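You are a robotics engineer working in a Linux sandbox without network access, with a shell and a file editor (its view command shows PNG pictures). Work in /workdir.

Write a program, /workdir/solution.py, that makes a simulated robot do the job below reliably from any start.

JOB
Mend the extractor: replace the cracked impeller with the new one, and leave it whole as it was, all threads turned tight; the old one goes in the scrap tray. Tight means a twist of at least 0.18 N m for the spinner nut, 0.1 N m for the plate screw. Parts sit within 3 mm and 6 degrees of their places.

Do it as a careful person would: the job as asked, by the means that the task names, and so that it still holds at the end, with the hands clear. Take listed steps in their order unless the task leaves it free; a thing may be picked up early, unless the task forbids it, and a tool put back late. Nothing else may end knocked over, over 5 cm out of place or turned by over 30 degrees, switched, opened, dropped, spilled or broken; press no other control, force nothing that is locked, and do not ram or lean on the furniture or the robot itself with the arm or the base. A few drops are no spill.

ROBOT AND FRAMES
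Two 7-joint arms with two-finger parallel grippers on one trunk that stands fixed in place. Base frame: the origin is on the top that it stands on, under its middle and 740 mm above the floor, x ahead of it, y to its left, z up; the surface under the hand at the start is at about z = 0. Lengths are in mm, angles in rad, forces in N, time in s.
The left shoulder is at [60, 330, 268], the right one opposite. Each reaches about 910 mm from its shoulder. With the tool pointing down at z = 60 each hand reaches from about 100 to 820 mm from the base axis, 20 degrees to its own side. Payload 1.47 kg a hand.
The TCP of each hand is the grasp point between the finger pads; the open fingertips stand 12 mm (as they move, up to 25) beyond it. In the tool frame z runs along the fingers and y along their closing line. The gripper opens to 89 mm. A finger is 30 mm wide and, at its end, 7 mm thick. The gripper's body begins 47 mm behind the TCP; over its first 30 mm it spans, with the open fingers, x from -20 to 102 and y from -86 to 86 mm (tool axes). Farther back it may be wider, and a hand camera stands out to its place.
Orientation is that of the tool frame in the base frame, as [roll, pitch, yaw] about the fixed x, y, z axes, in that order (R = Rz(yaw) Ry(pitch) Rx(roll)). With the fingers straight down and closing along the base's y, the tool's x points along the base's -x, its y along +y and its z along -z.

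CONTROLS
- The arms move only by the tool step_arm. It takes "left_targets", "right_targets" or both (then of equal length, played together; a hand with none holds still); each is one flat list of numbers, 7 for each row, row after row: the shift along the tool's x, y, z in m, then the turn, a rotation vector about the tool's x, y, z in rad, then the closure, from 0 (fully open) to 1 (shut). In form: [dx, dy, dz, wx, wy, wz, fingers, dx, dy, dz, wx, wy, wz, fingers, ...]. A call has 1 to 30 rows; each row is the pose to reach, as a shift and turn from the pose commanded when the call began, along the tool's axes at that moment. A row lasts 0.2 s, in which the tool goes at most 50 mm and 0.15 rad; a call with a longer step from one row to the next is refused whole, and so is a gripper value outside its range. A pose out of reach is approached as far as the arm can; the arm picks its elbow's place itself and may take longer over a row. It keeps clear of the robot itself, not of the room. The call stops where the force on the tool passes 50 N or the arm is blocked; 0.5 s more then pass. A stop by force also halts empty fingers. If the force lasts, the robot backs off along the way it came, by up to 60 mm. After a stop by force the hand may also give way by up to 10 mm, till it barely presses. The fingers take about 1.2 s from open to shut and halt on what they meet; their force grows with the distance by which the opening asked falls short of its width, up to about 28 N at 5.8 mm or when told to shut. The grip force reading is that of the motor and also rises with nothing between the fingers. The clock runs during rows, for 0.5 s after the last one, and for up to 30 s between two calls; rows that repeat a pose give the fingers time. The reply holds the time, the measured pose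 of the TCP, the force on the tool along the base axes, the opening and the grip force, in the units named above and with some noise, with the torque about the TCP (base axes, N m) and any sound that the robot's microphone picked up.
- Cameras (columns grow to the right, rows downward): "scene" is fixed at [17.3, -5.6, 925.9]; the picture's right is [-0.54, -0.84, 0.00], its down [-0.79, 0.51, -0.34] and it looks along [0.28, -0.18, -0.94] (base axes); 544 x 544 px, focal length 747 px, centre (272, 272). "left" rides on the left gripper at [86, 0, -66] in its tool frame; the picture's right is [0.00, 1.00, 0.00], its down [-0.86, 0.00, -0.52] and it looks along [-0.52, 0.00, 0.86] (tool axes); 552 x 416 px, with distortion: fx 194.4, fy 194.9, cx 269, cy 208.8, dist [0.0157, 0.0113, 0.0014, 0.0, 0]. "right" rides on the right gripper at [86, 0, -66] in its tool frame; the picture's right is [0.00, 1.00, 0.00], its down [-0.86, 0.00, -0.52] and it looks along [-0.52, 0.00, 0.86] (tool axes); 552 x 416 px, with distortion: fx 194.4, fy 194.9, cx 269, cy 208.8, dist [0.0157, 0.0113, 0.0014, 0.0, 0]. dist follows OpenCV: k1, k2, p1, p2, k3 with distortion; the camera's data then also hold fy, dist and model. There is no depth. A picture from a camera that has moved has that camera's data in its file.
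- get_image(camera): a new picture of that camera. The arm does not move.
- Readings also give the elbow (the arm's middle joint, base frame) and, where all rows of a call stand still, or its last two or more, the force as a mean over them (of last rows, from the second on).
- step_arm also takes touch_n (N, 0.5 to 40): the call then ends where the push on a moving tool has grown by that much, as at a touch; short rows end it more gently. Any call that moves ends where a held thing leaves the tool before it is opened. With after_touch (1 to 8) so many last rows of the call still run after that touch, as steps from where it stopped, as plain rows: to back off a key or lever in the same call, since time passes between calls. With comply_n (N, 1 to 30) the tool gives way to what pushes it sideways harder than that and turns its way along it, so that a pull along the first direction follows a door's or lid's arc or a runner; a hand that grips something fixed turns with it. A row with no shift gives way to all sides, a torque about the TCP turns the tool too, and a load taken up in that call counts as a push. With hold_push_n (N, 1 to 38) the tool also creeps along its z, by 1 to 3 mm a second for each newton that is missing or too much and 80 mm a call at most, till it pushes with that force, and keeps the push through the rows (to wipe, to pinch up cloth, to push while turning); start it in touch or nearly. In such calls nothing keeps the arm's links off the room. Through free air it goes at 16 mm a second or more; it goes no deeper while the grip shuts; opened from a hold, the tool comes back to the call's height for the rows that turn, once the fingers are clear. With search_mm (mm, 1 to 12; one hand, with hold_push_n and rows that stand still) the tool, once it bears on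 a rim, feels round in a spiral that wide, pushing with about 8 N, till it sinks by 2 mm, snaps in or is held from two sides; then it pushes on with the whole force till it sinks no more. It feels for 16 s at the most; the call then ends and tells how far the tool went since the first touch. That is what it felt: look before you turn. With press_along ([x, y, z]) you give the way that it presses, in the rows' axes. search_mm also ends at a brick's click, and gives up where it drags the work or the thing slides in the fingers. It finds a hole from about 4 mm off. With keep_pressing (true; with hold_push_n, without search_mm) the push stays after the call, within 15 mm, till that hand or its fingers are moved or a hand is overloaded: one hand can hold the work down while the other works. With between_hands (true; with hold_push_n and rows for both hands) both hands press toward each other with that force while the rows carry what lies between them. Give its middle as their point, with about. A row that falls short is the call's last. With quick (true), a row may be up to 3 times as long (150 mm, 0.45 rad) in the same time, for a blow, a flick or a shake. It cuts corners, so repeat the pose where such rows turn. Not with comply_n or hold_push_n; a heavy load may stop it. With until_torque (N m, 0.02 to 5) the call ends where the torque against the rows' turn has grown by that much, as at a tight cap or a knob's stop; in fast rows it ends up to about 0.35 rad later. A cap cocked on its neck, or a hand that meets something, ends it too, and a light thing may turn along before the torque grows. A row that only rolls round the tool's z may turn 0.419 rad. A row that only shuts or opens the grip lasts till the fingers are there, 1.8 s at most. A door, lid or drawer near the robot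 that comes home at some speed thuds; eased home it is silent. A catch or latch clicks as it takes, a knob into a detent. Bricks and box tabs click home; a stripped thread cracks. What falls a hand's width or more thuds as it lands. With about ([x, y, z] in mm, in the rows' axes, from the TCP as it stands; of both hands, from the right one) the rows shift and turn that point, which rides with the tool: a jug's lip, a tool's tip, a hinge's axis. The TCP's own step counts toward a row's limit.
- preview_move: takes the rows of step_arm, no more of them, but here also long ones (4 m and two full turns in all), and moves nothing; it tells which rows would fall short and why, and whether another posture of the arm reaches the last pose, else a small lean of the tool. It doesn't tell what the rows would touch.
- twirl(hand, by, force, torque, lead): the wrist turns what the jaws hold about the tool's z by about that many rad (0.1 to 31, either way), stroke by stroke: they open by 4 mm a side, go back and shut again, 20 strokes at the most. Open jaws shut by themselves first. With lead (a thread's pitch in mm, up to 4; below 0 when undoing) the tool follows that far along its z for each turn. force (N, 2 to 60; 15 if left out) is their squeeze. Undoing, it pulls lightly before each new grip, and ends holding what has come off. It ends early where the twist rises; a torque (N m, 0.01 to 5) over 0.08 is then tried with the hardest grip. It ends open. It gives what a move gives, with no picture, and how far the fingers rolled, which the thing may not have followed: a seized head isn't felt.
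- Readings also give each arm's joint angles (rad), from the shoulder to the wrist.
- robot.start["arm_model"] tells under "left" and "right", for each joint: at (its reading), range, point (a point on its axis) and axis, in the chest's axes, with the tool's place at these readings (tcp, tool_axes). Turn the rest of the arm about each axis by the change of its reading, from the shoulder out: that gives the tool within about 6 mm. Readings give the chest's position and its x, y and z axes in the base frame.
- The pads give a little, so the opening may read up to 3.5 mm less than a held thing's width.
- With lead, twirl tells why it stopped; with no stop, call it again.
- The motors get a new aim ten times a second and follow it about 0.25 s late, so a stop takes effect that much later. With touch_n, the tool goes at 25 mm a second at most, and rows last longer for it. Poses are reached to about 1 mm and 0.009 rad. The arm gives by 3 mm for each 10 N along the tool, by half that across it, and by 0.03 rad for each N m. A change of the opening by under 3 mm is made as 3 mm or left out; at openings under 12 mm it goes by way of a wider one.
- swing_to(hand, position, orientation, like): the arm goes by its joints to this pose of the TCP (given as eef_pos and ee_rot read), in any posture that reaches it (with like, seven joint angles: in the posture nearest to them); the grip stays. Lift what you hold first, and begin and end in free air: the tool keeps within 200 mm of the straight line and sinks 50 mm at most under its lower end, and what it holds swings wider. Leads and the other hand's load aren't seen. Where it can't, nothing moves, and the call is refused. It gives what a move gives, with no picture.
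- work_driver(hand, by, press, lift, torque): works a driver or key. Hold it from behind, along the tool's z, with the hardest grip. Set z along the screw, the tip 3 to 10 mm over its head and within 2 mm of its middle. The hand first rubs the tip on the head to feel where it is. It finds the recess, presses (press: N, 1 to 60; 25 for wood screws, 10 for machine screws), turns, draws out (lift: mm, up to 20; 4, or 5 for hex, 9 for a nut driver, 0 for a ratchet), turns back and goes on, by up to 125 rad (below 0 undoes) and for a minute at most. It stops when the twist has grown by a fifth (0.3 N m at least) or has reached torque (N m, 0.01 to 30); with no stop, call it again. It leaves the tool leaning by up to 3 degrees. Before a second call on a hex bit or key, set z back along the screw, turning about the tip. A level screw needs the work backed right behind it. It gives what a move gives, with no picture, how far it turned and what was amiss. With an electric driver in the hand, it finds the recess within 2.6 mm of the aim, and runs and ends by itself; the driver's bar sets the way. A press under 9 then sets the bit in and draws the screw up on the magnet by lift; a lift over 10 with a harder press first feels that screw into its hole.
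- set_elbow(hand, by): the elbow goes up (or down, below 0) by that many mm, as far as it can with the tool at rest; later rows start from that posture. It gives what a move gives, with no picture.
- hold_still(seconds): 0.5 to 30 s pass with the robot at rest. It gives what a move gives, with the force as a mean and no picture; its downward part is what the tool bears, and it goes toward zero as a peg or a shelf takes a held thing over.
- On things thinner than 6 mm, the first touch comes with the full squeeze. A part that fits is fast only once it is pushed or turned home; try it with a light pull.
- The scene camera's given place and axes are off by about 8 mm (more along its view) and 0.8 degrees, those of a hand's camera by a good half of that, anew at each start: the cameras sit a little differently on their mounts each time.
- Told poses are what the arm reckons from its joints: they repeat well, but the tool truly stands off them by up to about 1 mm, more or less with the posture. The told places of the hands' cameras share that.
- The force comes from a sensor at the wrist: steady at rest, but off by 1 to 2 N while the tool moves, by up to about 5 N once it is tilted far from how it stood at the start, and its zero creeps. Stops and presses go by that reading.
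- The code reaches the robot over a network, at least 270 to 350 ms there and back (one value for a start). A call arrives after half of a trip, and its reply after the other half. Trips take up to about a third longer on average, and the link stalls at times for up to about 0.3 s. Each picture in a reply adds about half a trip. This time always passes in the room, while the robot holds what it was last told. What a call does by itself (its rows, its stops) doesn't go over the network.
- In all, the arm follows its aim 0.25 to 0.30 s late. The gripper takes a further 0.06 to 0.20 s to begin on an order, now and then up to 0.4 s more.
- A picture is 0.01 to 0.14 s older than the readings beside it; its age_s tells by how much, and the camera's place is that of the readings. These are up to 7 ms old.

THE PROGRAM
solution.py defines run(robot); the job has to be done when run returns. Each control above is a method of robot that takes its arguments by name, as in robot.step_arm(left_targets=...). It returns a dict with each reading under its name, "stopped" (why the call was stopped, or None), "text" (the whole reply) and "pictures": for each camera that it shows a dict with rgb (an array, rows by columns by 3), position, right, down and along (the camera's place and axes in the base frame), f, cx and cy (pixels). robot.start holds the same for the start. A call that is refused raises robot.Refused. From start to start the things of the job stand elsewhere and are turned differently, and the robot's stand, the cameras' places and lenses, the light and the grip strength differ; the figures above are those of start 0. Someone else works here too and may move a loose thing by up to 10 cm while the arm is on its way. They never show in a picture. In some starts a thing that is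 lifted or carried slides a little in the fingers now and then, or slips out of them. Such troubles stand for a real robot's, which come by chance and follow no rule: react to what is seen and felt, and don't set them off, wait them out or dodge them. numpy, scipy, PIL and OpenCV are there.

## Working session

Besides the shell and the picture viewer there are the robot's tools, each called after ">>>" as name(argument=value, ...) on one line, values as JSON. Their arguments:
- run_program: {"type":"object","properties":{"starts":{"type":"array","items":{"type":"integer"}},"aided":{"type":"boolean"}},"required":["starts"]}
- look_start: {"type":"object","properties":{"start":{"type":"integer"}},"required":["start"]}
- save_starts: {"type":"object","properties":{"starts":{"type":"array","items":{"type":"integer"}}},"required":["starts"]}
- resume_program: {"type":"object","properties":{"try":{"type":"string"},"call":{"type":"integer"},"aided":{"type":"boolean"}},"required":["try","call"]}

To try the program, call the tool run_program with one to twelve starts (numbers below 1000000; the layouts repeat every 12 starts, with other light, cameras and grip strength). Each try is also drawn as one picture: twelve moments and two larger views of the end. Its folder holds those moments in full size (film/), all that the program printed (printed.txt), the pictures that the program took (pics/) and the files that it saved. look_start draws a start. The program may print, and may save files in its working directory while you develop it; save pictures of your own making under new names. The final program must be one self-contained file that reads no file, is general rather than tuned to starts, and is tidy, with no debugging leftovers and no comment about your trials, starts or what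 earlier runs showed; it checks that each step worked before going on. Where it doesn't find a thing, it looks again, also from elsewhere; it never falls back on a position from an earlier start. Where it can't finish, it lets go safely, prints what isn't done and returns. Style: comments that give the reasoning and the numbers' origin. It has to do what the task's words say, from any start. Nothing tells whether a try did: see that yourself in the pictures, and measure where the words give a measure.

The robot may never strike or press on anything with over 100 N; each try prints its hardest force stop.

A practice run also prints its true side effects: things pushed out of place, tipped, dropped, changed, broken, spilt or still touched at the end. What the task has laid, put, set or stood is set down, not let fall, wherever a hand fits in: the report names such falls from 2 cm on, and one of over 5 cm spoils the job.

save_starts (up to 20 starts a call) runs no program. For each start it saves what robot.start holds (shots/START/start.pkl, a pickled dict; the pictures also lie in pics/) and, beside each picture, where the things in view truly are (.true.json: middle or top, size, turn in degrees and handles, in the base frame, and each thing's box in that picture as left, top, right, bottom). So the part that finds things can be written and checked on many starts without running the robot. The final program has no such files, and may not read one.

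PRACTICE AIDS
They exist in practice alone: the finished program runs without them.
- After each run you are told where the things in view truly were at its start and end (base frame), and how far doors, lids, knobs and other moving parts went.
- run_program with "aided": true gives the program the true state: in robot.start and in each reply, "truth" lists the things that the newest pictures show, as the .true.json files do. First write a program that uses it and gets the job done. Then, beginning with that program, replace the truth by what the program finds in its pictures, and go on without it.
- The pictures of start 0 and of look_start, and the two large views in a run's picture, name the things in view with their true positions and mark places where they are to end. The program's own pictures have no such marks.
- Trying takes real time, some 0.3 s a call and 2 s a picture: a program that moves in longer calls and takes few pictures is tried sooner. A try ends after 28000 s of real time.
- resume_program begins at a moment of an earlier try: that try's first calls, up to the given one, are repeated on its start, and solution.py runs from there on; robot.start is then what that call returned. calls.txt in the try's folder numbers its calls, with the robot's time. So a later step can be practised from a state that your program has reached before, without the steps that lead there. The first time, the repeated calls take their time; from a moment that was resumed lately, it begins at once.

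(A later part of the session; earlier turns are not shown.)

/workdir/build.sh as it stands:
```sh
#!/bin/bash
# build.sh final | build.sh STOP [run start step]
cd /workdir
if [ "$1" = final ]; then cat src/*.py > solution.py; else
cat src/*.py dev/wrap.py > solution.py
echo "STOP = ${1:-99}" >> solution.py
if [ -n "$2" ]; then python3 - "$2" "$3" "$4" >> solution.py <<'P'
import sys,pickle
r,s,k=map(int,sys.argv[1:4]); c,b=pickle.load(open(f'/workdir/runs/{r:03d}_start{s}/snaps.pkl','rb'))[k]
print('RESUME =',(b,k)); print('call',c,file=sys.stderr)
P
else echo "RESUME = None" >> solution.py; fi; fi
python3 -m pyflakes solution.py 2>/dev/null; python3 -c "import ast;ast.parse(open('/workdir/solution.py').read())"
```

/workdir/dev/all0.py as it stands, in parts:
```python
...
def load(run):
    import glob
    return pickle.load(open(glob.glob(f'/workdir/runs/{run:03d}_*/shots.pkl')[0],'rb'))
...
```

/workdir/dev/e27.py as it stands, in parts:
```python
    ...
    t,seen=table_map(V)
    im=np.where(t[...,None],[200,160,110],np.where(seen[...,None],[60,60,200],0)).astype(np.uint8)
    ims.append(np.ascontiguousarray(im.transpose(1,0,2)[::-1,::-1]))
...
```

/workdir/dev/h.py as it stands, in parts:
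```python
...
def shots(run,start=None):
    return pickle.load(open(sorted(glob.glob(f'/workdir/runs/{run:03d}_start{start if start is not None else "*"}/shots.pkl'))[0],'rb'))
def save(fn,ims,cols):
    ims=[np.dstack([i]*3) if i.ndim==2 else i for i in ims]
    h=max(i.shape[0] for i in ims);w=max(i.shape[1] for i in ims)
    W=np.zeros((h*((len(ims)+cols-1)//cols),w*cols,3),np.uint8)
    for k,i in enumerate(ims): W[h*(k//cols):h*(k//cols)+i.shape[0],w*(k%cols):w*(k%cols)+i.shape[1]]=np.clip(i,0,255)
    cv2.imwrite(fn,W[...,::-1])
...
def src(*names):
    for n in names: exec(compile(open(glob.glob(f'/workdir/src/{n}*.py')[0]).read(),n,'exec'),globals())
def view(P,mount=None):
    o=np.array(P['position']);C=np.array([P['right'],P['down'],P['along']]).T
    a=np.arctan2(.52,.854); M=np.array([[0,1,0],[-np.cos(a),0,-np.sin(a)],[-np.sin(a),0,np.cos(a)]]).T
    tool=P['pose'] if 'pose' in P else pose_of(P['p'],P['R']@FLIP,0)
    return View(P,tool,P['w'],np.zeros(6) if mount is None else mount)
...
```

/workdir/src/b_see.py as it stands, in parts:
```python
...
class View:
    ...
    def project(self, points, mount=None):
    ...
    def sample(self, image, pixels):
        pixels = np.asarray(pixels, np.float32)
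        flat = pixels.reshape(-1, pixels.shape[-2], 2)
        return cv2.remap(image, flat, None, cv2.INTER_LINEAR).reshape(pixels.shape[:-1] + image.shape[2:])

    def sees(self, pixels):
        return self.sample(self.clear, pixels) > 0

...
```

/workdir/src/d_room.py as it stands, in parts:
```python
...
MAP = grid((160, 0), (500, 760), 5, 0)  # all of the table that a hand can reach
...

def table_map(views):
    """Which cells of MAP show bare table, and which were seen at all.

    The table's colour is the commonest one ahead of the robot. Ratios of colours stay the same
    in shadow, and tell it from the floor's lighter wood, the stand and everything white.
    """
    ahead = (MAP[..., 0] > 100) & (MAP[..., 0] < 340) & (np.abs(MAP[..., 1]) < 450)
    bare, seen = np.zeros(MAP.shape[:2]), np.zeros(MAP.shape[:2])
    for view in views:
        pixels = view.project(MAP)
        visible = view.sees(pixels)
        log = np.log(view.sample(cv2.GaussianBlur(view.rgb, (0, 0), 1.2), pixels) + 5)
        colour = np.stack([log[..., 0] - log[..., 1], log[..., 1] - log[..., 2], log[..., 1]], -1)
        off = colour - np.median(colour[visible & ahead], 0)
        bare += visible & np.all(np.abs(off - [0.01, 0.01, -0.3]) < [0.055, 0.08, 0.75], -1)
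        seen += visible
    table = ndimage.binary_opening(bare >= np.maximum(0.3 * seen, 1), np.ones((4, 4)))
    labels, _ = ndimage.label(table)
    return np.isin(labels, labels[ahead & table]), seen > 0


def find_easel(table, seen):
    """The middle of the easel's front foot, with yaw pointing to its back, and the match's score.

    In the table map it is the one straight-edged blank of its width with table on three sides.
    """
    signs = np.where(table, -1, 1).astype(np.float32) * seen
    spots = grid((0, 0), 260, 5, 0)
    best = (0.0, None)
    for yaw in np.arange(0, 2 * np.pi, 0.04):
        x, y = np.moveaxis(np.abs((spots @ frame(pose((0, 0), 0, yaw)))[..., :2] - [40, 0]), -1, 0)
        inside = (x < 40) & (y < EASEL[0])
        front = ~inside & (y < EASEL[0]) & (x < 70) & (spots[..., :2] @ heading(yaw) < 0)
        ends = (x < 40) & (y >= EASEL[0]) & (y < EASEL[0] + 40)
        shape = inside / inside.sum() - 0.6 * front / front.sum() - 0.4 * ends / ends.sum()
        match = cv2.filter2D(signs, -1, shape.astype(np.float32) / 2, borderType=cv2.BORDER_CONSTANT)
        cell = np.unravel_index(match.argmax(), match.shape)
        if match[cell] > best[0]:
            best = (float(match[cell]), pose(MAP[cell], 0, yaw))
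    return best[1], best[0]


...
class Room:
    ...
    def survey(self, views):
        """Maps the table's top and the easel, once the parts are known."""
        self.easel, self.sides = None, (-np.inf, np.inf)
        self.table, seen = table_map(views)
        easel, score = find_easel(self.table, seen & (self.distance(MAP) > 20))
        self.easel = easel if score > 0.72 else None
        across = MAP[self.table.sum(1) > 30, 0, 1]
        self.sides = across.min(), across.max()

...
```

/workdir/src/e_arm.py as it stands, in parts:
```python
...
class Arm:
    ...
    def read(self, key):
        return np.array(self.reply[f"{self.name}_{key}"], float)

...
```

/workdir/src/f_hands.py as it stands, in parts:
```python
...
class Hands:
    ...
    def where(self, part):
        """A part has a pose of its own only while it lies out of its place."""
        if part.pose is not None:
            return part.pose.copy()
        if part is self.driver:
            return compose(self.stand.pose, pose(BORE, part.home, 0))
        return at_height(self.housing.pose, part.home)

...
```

View /workdir/v2.png

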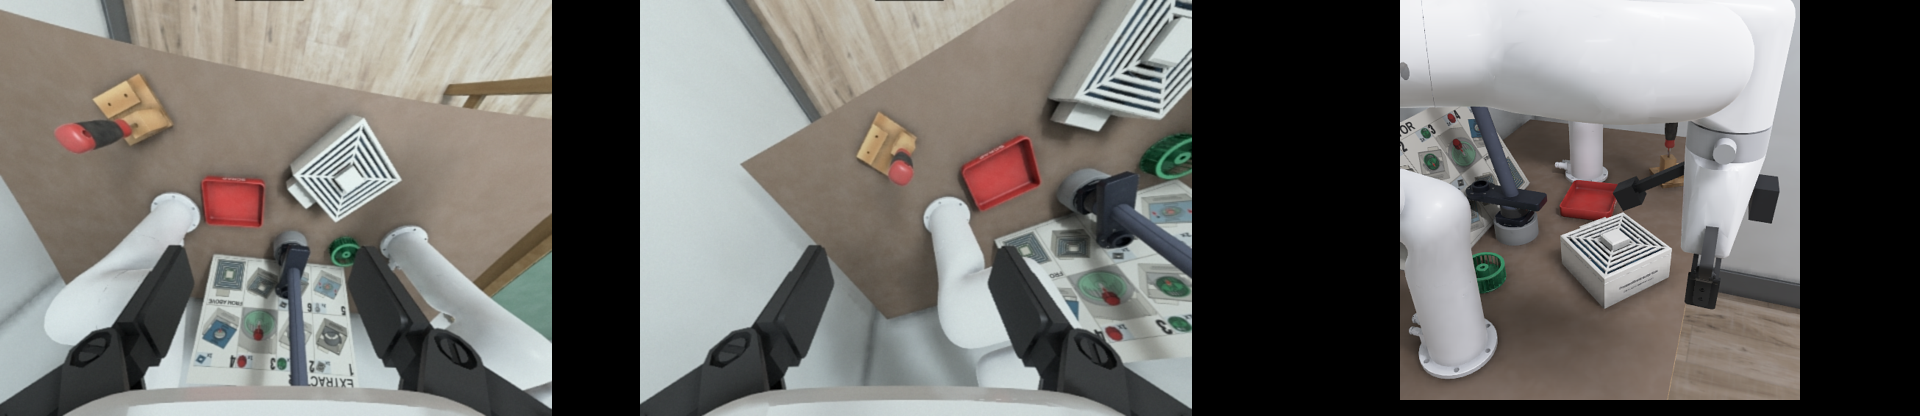

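View /workdir/v1.png

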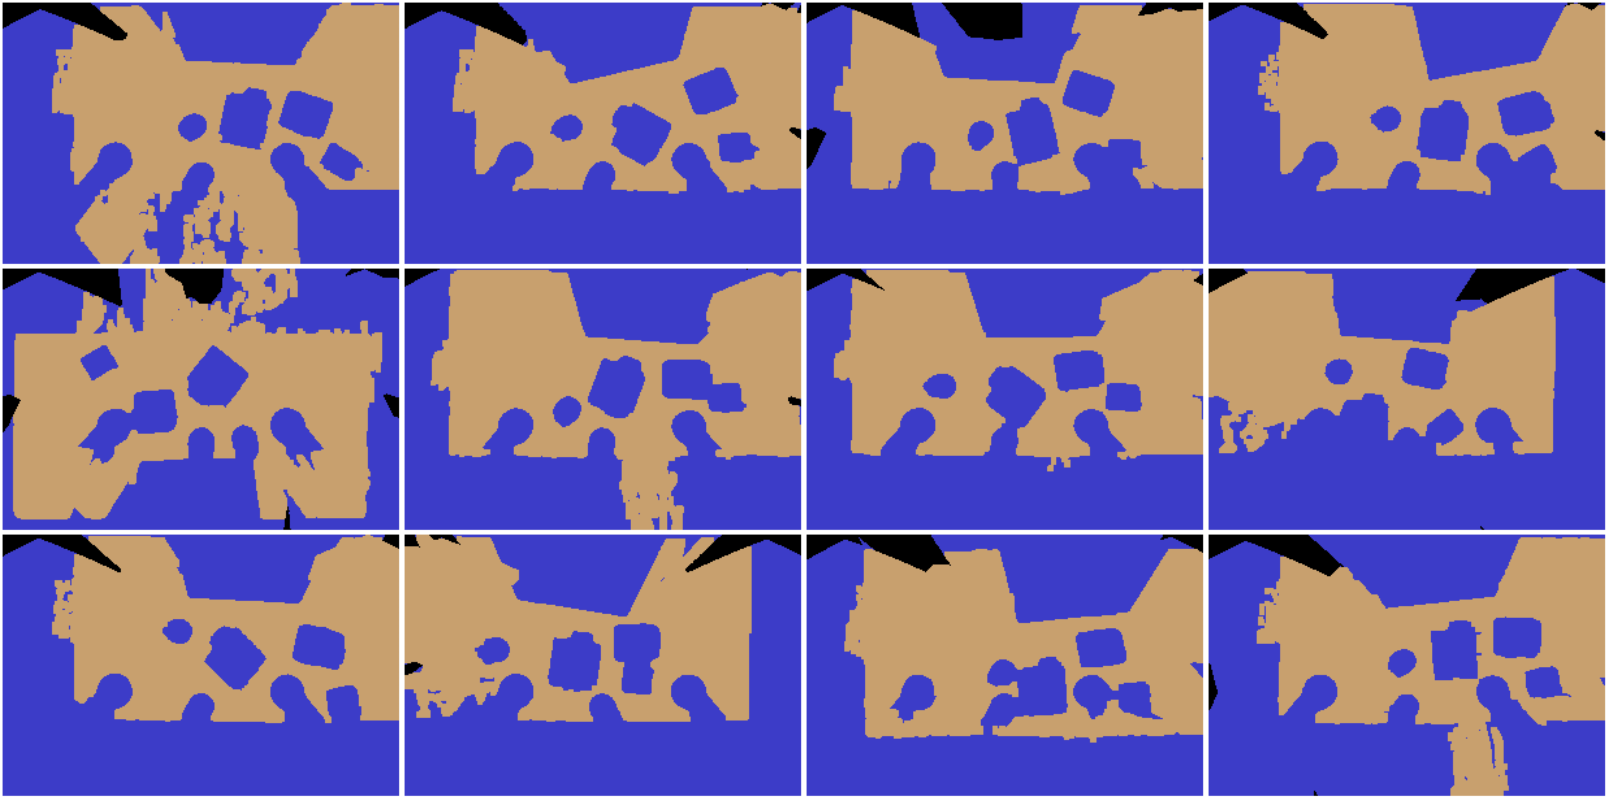

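```bash
cd /workdir && cat > dev/e28.py <<'P'
import sys; sys.path.insert(0,'/workdir/dev')
import h; from h import *
src('a','b','c','d'); globals().update(vars(h))
M=pickle.load(open('dev/m33.pkl','rb'))
ims=[]
for st in range(24,36):
    S=shots(33,st)[:14]
    V=[view(P,M[st].get(P['cam']) if (st,P['cam'])!=(34,'right') else None) for P in S]
    ahead = (MAP[..., 0] > 100) & (MAP[..., 0] < 340) & (np.abs(MAP[..., 1]) < 450)
    offs=[]
    for v in V:
        pixels = v.project(MAP); visible = v.sees(pixels)
        log = np.log(v.sample(cv2.GaussianBlur(v.rgb, (0, 0), 1.2), pixels) + 5)
        colour = np.stack([log[..., 0] - log[..., 1], log[..., 1] - log[..., 2], log[..., 1]], -1)
        off = colour - np.median(colour[visible & ahead], 0)
        offs.append(np.where(visible[...,None],off,np.nan))
    offs=np.array(offs)
    ok=np.all(np.abs(offs - [0.01, 0.01, -0.3]) < [0.055, 0.08, 0.75], -1)
    seen=(~np.isnan(offs[...,0])).sum(0)
    b=np.nanmedian(np.where(ok,offs[...,2],np.nan),0)
    im=np.dstack([ok.sum(0)/np.maximum(seen,1)*255, np.nan_to_num(128+b*280,nan=0), ok.sum(0)/np.maximum(seen,1)*255]).clip(0,255).astype(np.uint8)
    ims.append(np.ascontiguousarray(im.transpose(1,0,2)[::-1,::-1]))
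save('v1.png',[cv2.resize(cv2.copyMakeBorder(i,2,2,2,2,0,value=(255,255,255)),None,fx=1.3,fy=1.3) for i in ims],4)
P
python3 dev/e28.py 2>/dev/null
```

```text
(no output)
```

View /workdir/v1.png

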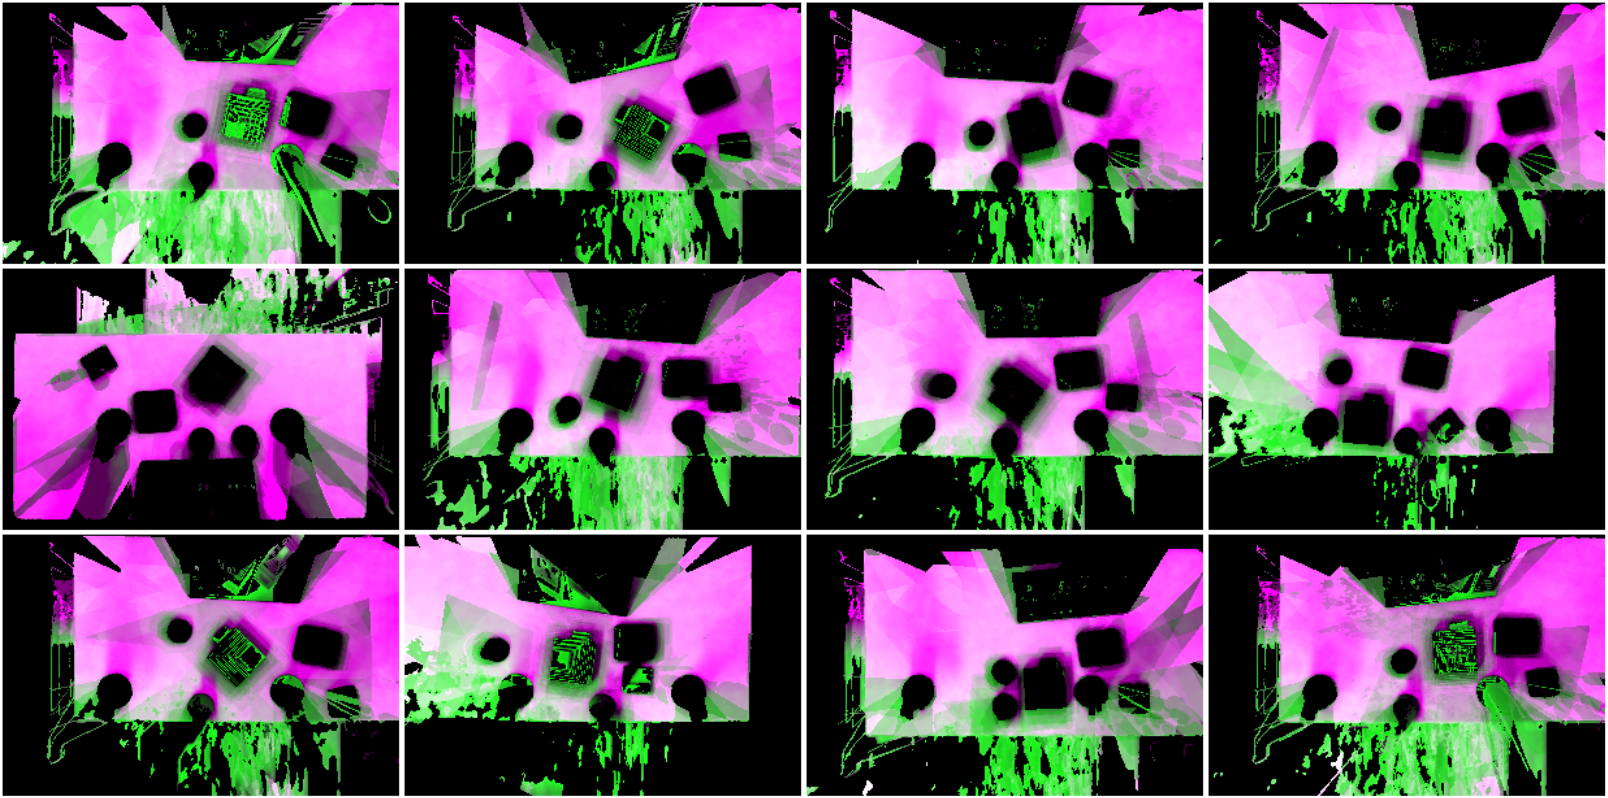

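```bash
cd /workdir && python3 - <<'P'
import re
s=open('src/d_room.py').read()
old=s[s.index("    The table's colour is the commonest"):s.index("def find_easel")]
new='''    The table's colour is the commonest one ahead of the robot. Ratios of colours stay the same
    in shadow, and tell it from the stand and everything white. The floor is much like it, but
    grained, and cut off from it by the step in brightness at the table's edge.
    """
    ahead = (MAP[..., 0] > 100) & (MAP[..., 0] < 340) & (np.abs(MAP[..., 1]) < 450)
    bare, seen = np.zeros(MAP.shape[:2]), np.zeros(MAP.shape[:2])
    for view in views:
        pixels = view.project(MAP)
        visible = view.sees(pixels)
        image = np.log(cv2.GaussianBlur(view.rgb, (0, 0), 1.2) + 5)
        steps = view.sample(cv2.morphologyEx(image[..., 1], cv2.MORPH_GRADIENT, np.ones((5, 5))), pixels)
        red, green, blue = np.moveaxis(view.sample(image, pixels), -1, 0)
        colour = np.stack([red - green, green - blue, green], -1)
        off = colour - np.median(colour[visible & ahead], 0)
        bare += visible & (steps < 0.09) & np.all(np.abs(off - [0.01, 0.01, -0.25]) < [0.055, 0.08, 0.8], -1)
        seen += visible
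    table = ndimage.binary_opening(bare >= np.maximum(0.3 * seen, 1), np.ones((4, 4)))
    labels, _ = ndimage.label(table)
    return np.isin(labels, labels[ahead & table]), seen > 0


'''
open('src/d_room.py','w').write(s.replace(old,new))
P
python3 dev/e27.py
```

```text
(no output)
```

View /workdir/v1.png

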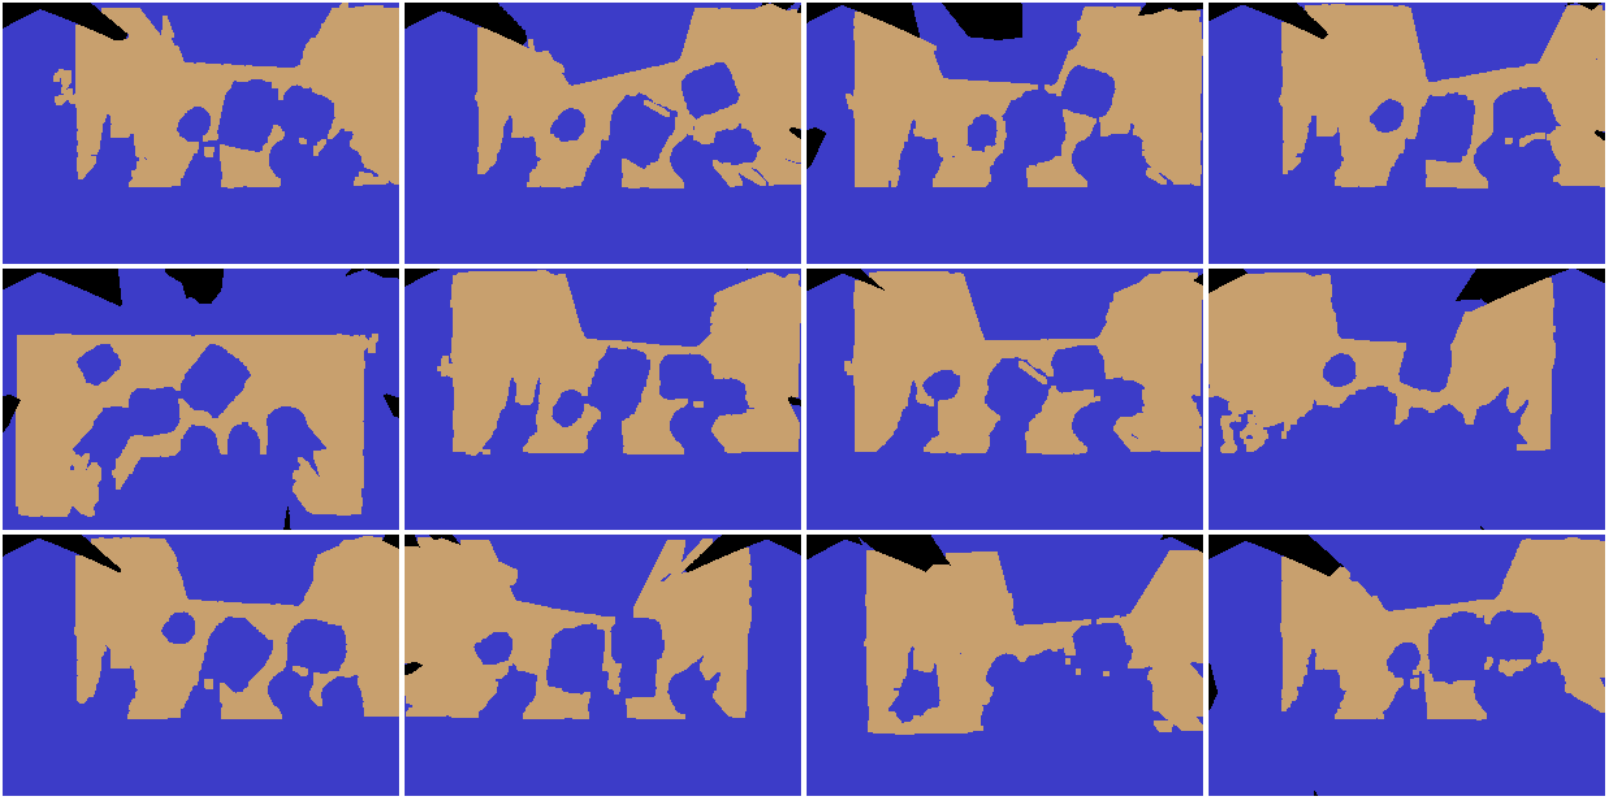

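```bash
cd /workdir && python3 - <<'P'
s=open('src/d_room.py').read()
old=s[s.index("def table_map"):s.index("def find_easel")]
new='''def table_map(views):
    """Which cells of MAP show bare table, and which were seen at all.

    The table's colour is the commonest one ahead of the robot. Ratios of colours stay the same
    in shadow, and tell it from the stand and everything white. The floor is much like it, so the
    map ends where the smooth area does: at the step in brightness along the table's edges.
    """
    ahead = (MAP[..., 0] > 100) & (MAP[..., 0] < 340) & (np.abs(MAP[..., 1]) < 450)
    seen, bare, smooth = np.zeros((3, *MAP.shape[:2]))
    for view in views:
        pixels = view.project(MAP)
        visible = view.sees(pixels)
        image = np.log(cv2.GaussianBlur(view.rgb, (0, 0), 1.2) + 5)
        steps = view.sample(cv2.morphologyEx(image[..., 1], cv2.MORPH_GRADIENT, np.ones((5, 5))), pixels)
        red, green, blue = np.moveaxis(view.sample(image, pixels), -1, 0)
        colour = np.stack([red - green, green - blue, green], -1)
        off = colour - np.median(colour[visible & ahead], 0)
        alike = visible & np.all(np.abs(off - [0.01, 0.01, -0.25]) < [0.055, 0.08, 0.8], -1)
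        seen += visible
        bare += alike
        smooth += alike & (steps < 0.09)

    def area(votes):  # a cell may be hidden from most sides
        cells = ndimage.binary_opening(votes >= np.maximum(0.3 * seen, 1), np.ones((4, 4)))
        labels, _ = ndimage.label(cells)
        return np.isin(labels, labels[ahead & cells])

    core = area(smooth)
    rows, columns = (np.flatnonzero(core.sum(axis) > 35) for axis in (1, 0))
    bounds = np.zeros_like(core)
    bounds[rows[0]:rows[-1] + 1, columns[0]:columns[-1] + 1] = True
    return area(bare * bounds), seen > 0


'''
s=s.replace(old,new)
s=s.replace("across = MAP[self.table.sum(1) > 30, 0, 1]","across = MAP[self.table.any(1), 0, 1]")
open('src/d_room.py','w').write(s)
P
cat >> dev/e27.py <<'P'
P
sed -i 's/^    im=np.where(t/    e,sc=find_easel(t,seen); print(st%12,e,round(sc,2),MAP[t.any(1),0,1][[0,-1]],MAP[0,t.any(0),0][[0,-1]])\n    im=np.where(t/' dev/e27.py; python3 dev/e27.py
```

```text
0 [ 430.   -155.      0.      6.24    0.      0.  ] 0.79 [-760.  480.] [-45. 640.]
1 [395.   -80.     0.     0.24   0.     0.  ] 0.81 [-760.  480.] [-50. 640.]
2 [360.    15.     0.     6.24   0.     0.  ] 0.82 [-755.  580.] [-45. 645.]
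3 [ 400.   -290.      0.      0.16    0.      0.  ] 0.83 [-760.  480.] [-45. 650.]
4 [130.   315.     0.     3.68   0.     0.  ] 0.72 [-625.  710.] [-285.  405.]
5 [ 385.  -130.     0.     6.2    0.     0. ] 0.77 [-755.  580.] [-50. 650.]
6 [ 395.   -150.      0.      0.04    0.      0.  ] 0.8 [-755.  580.] [-45. 650.]
7 [390.   50.    0.    6.2   0.    0. ] 0.91 [-560.  760.] [-35. 640.]
8 [ 410.   -155.      0.      6.24    0.      0.  ] 0.79 [-760.  480.] [-45. 650.]
9 [380.   125.     0.     6.12   0.     0.  ] 0.82 [-565.  760.] [-45. 640.]
10 [ 340.   -255.      0.      0.08    0.      0.  ] 0.82 [-760.  530.] [-100.  595.]
11 [ 400.   -130.      0.      0.12    0.      0.  ] 0.77 [-760.  480.] [-45. 640.]
```

View /workdir/v1.png

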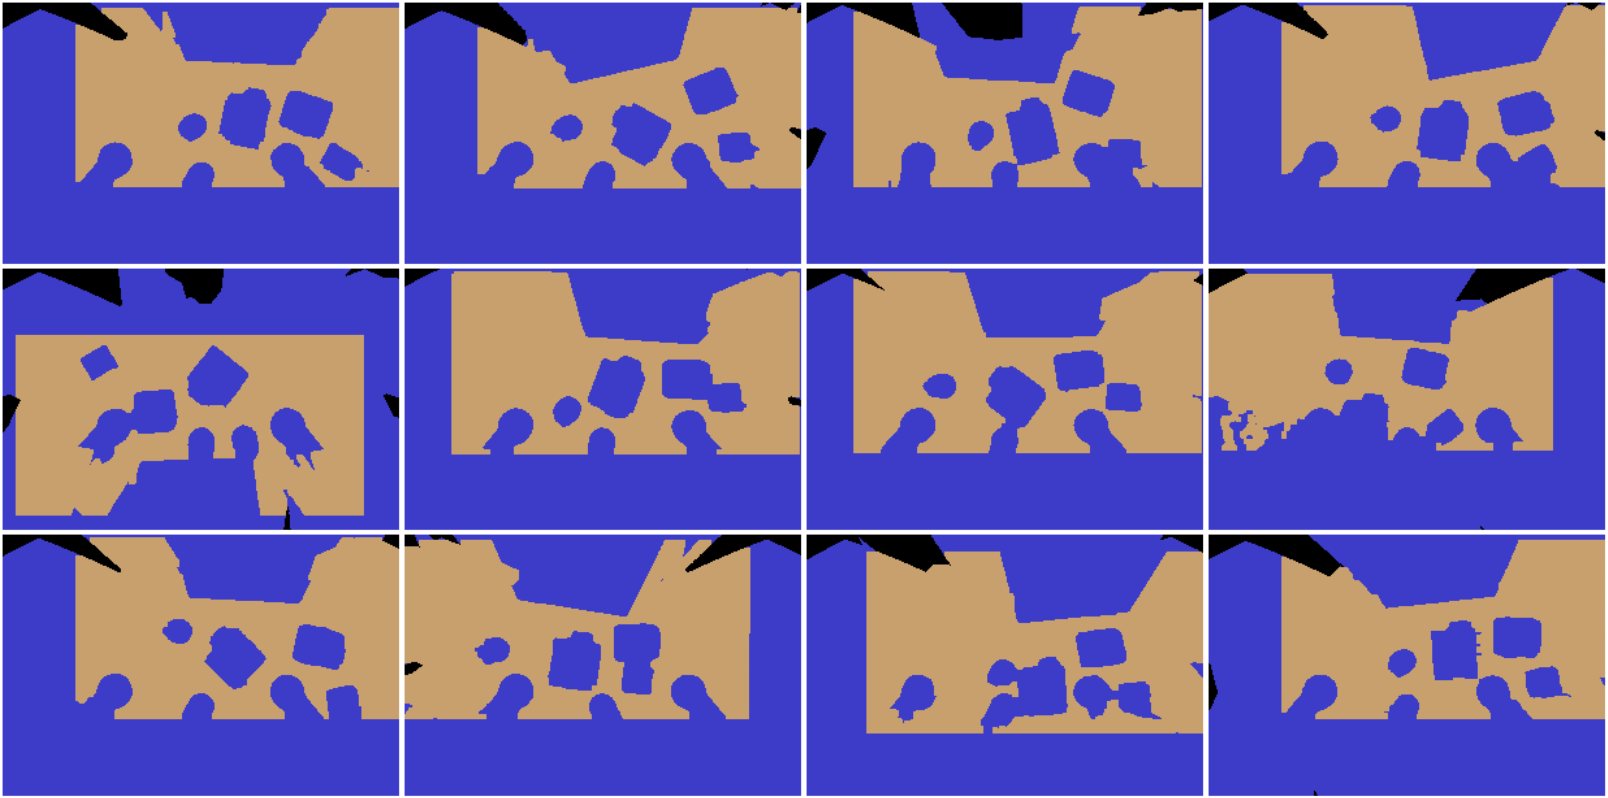

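```bash
cd /workdir && ./build.sh 99
```

```text
(no output)
```

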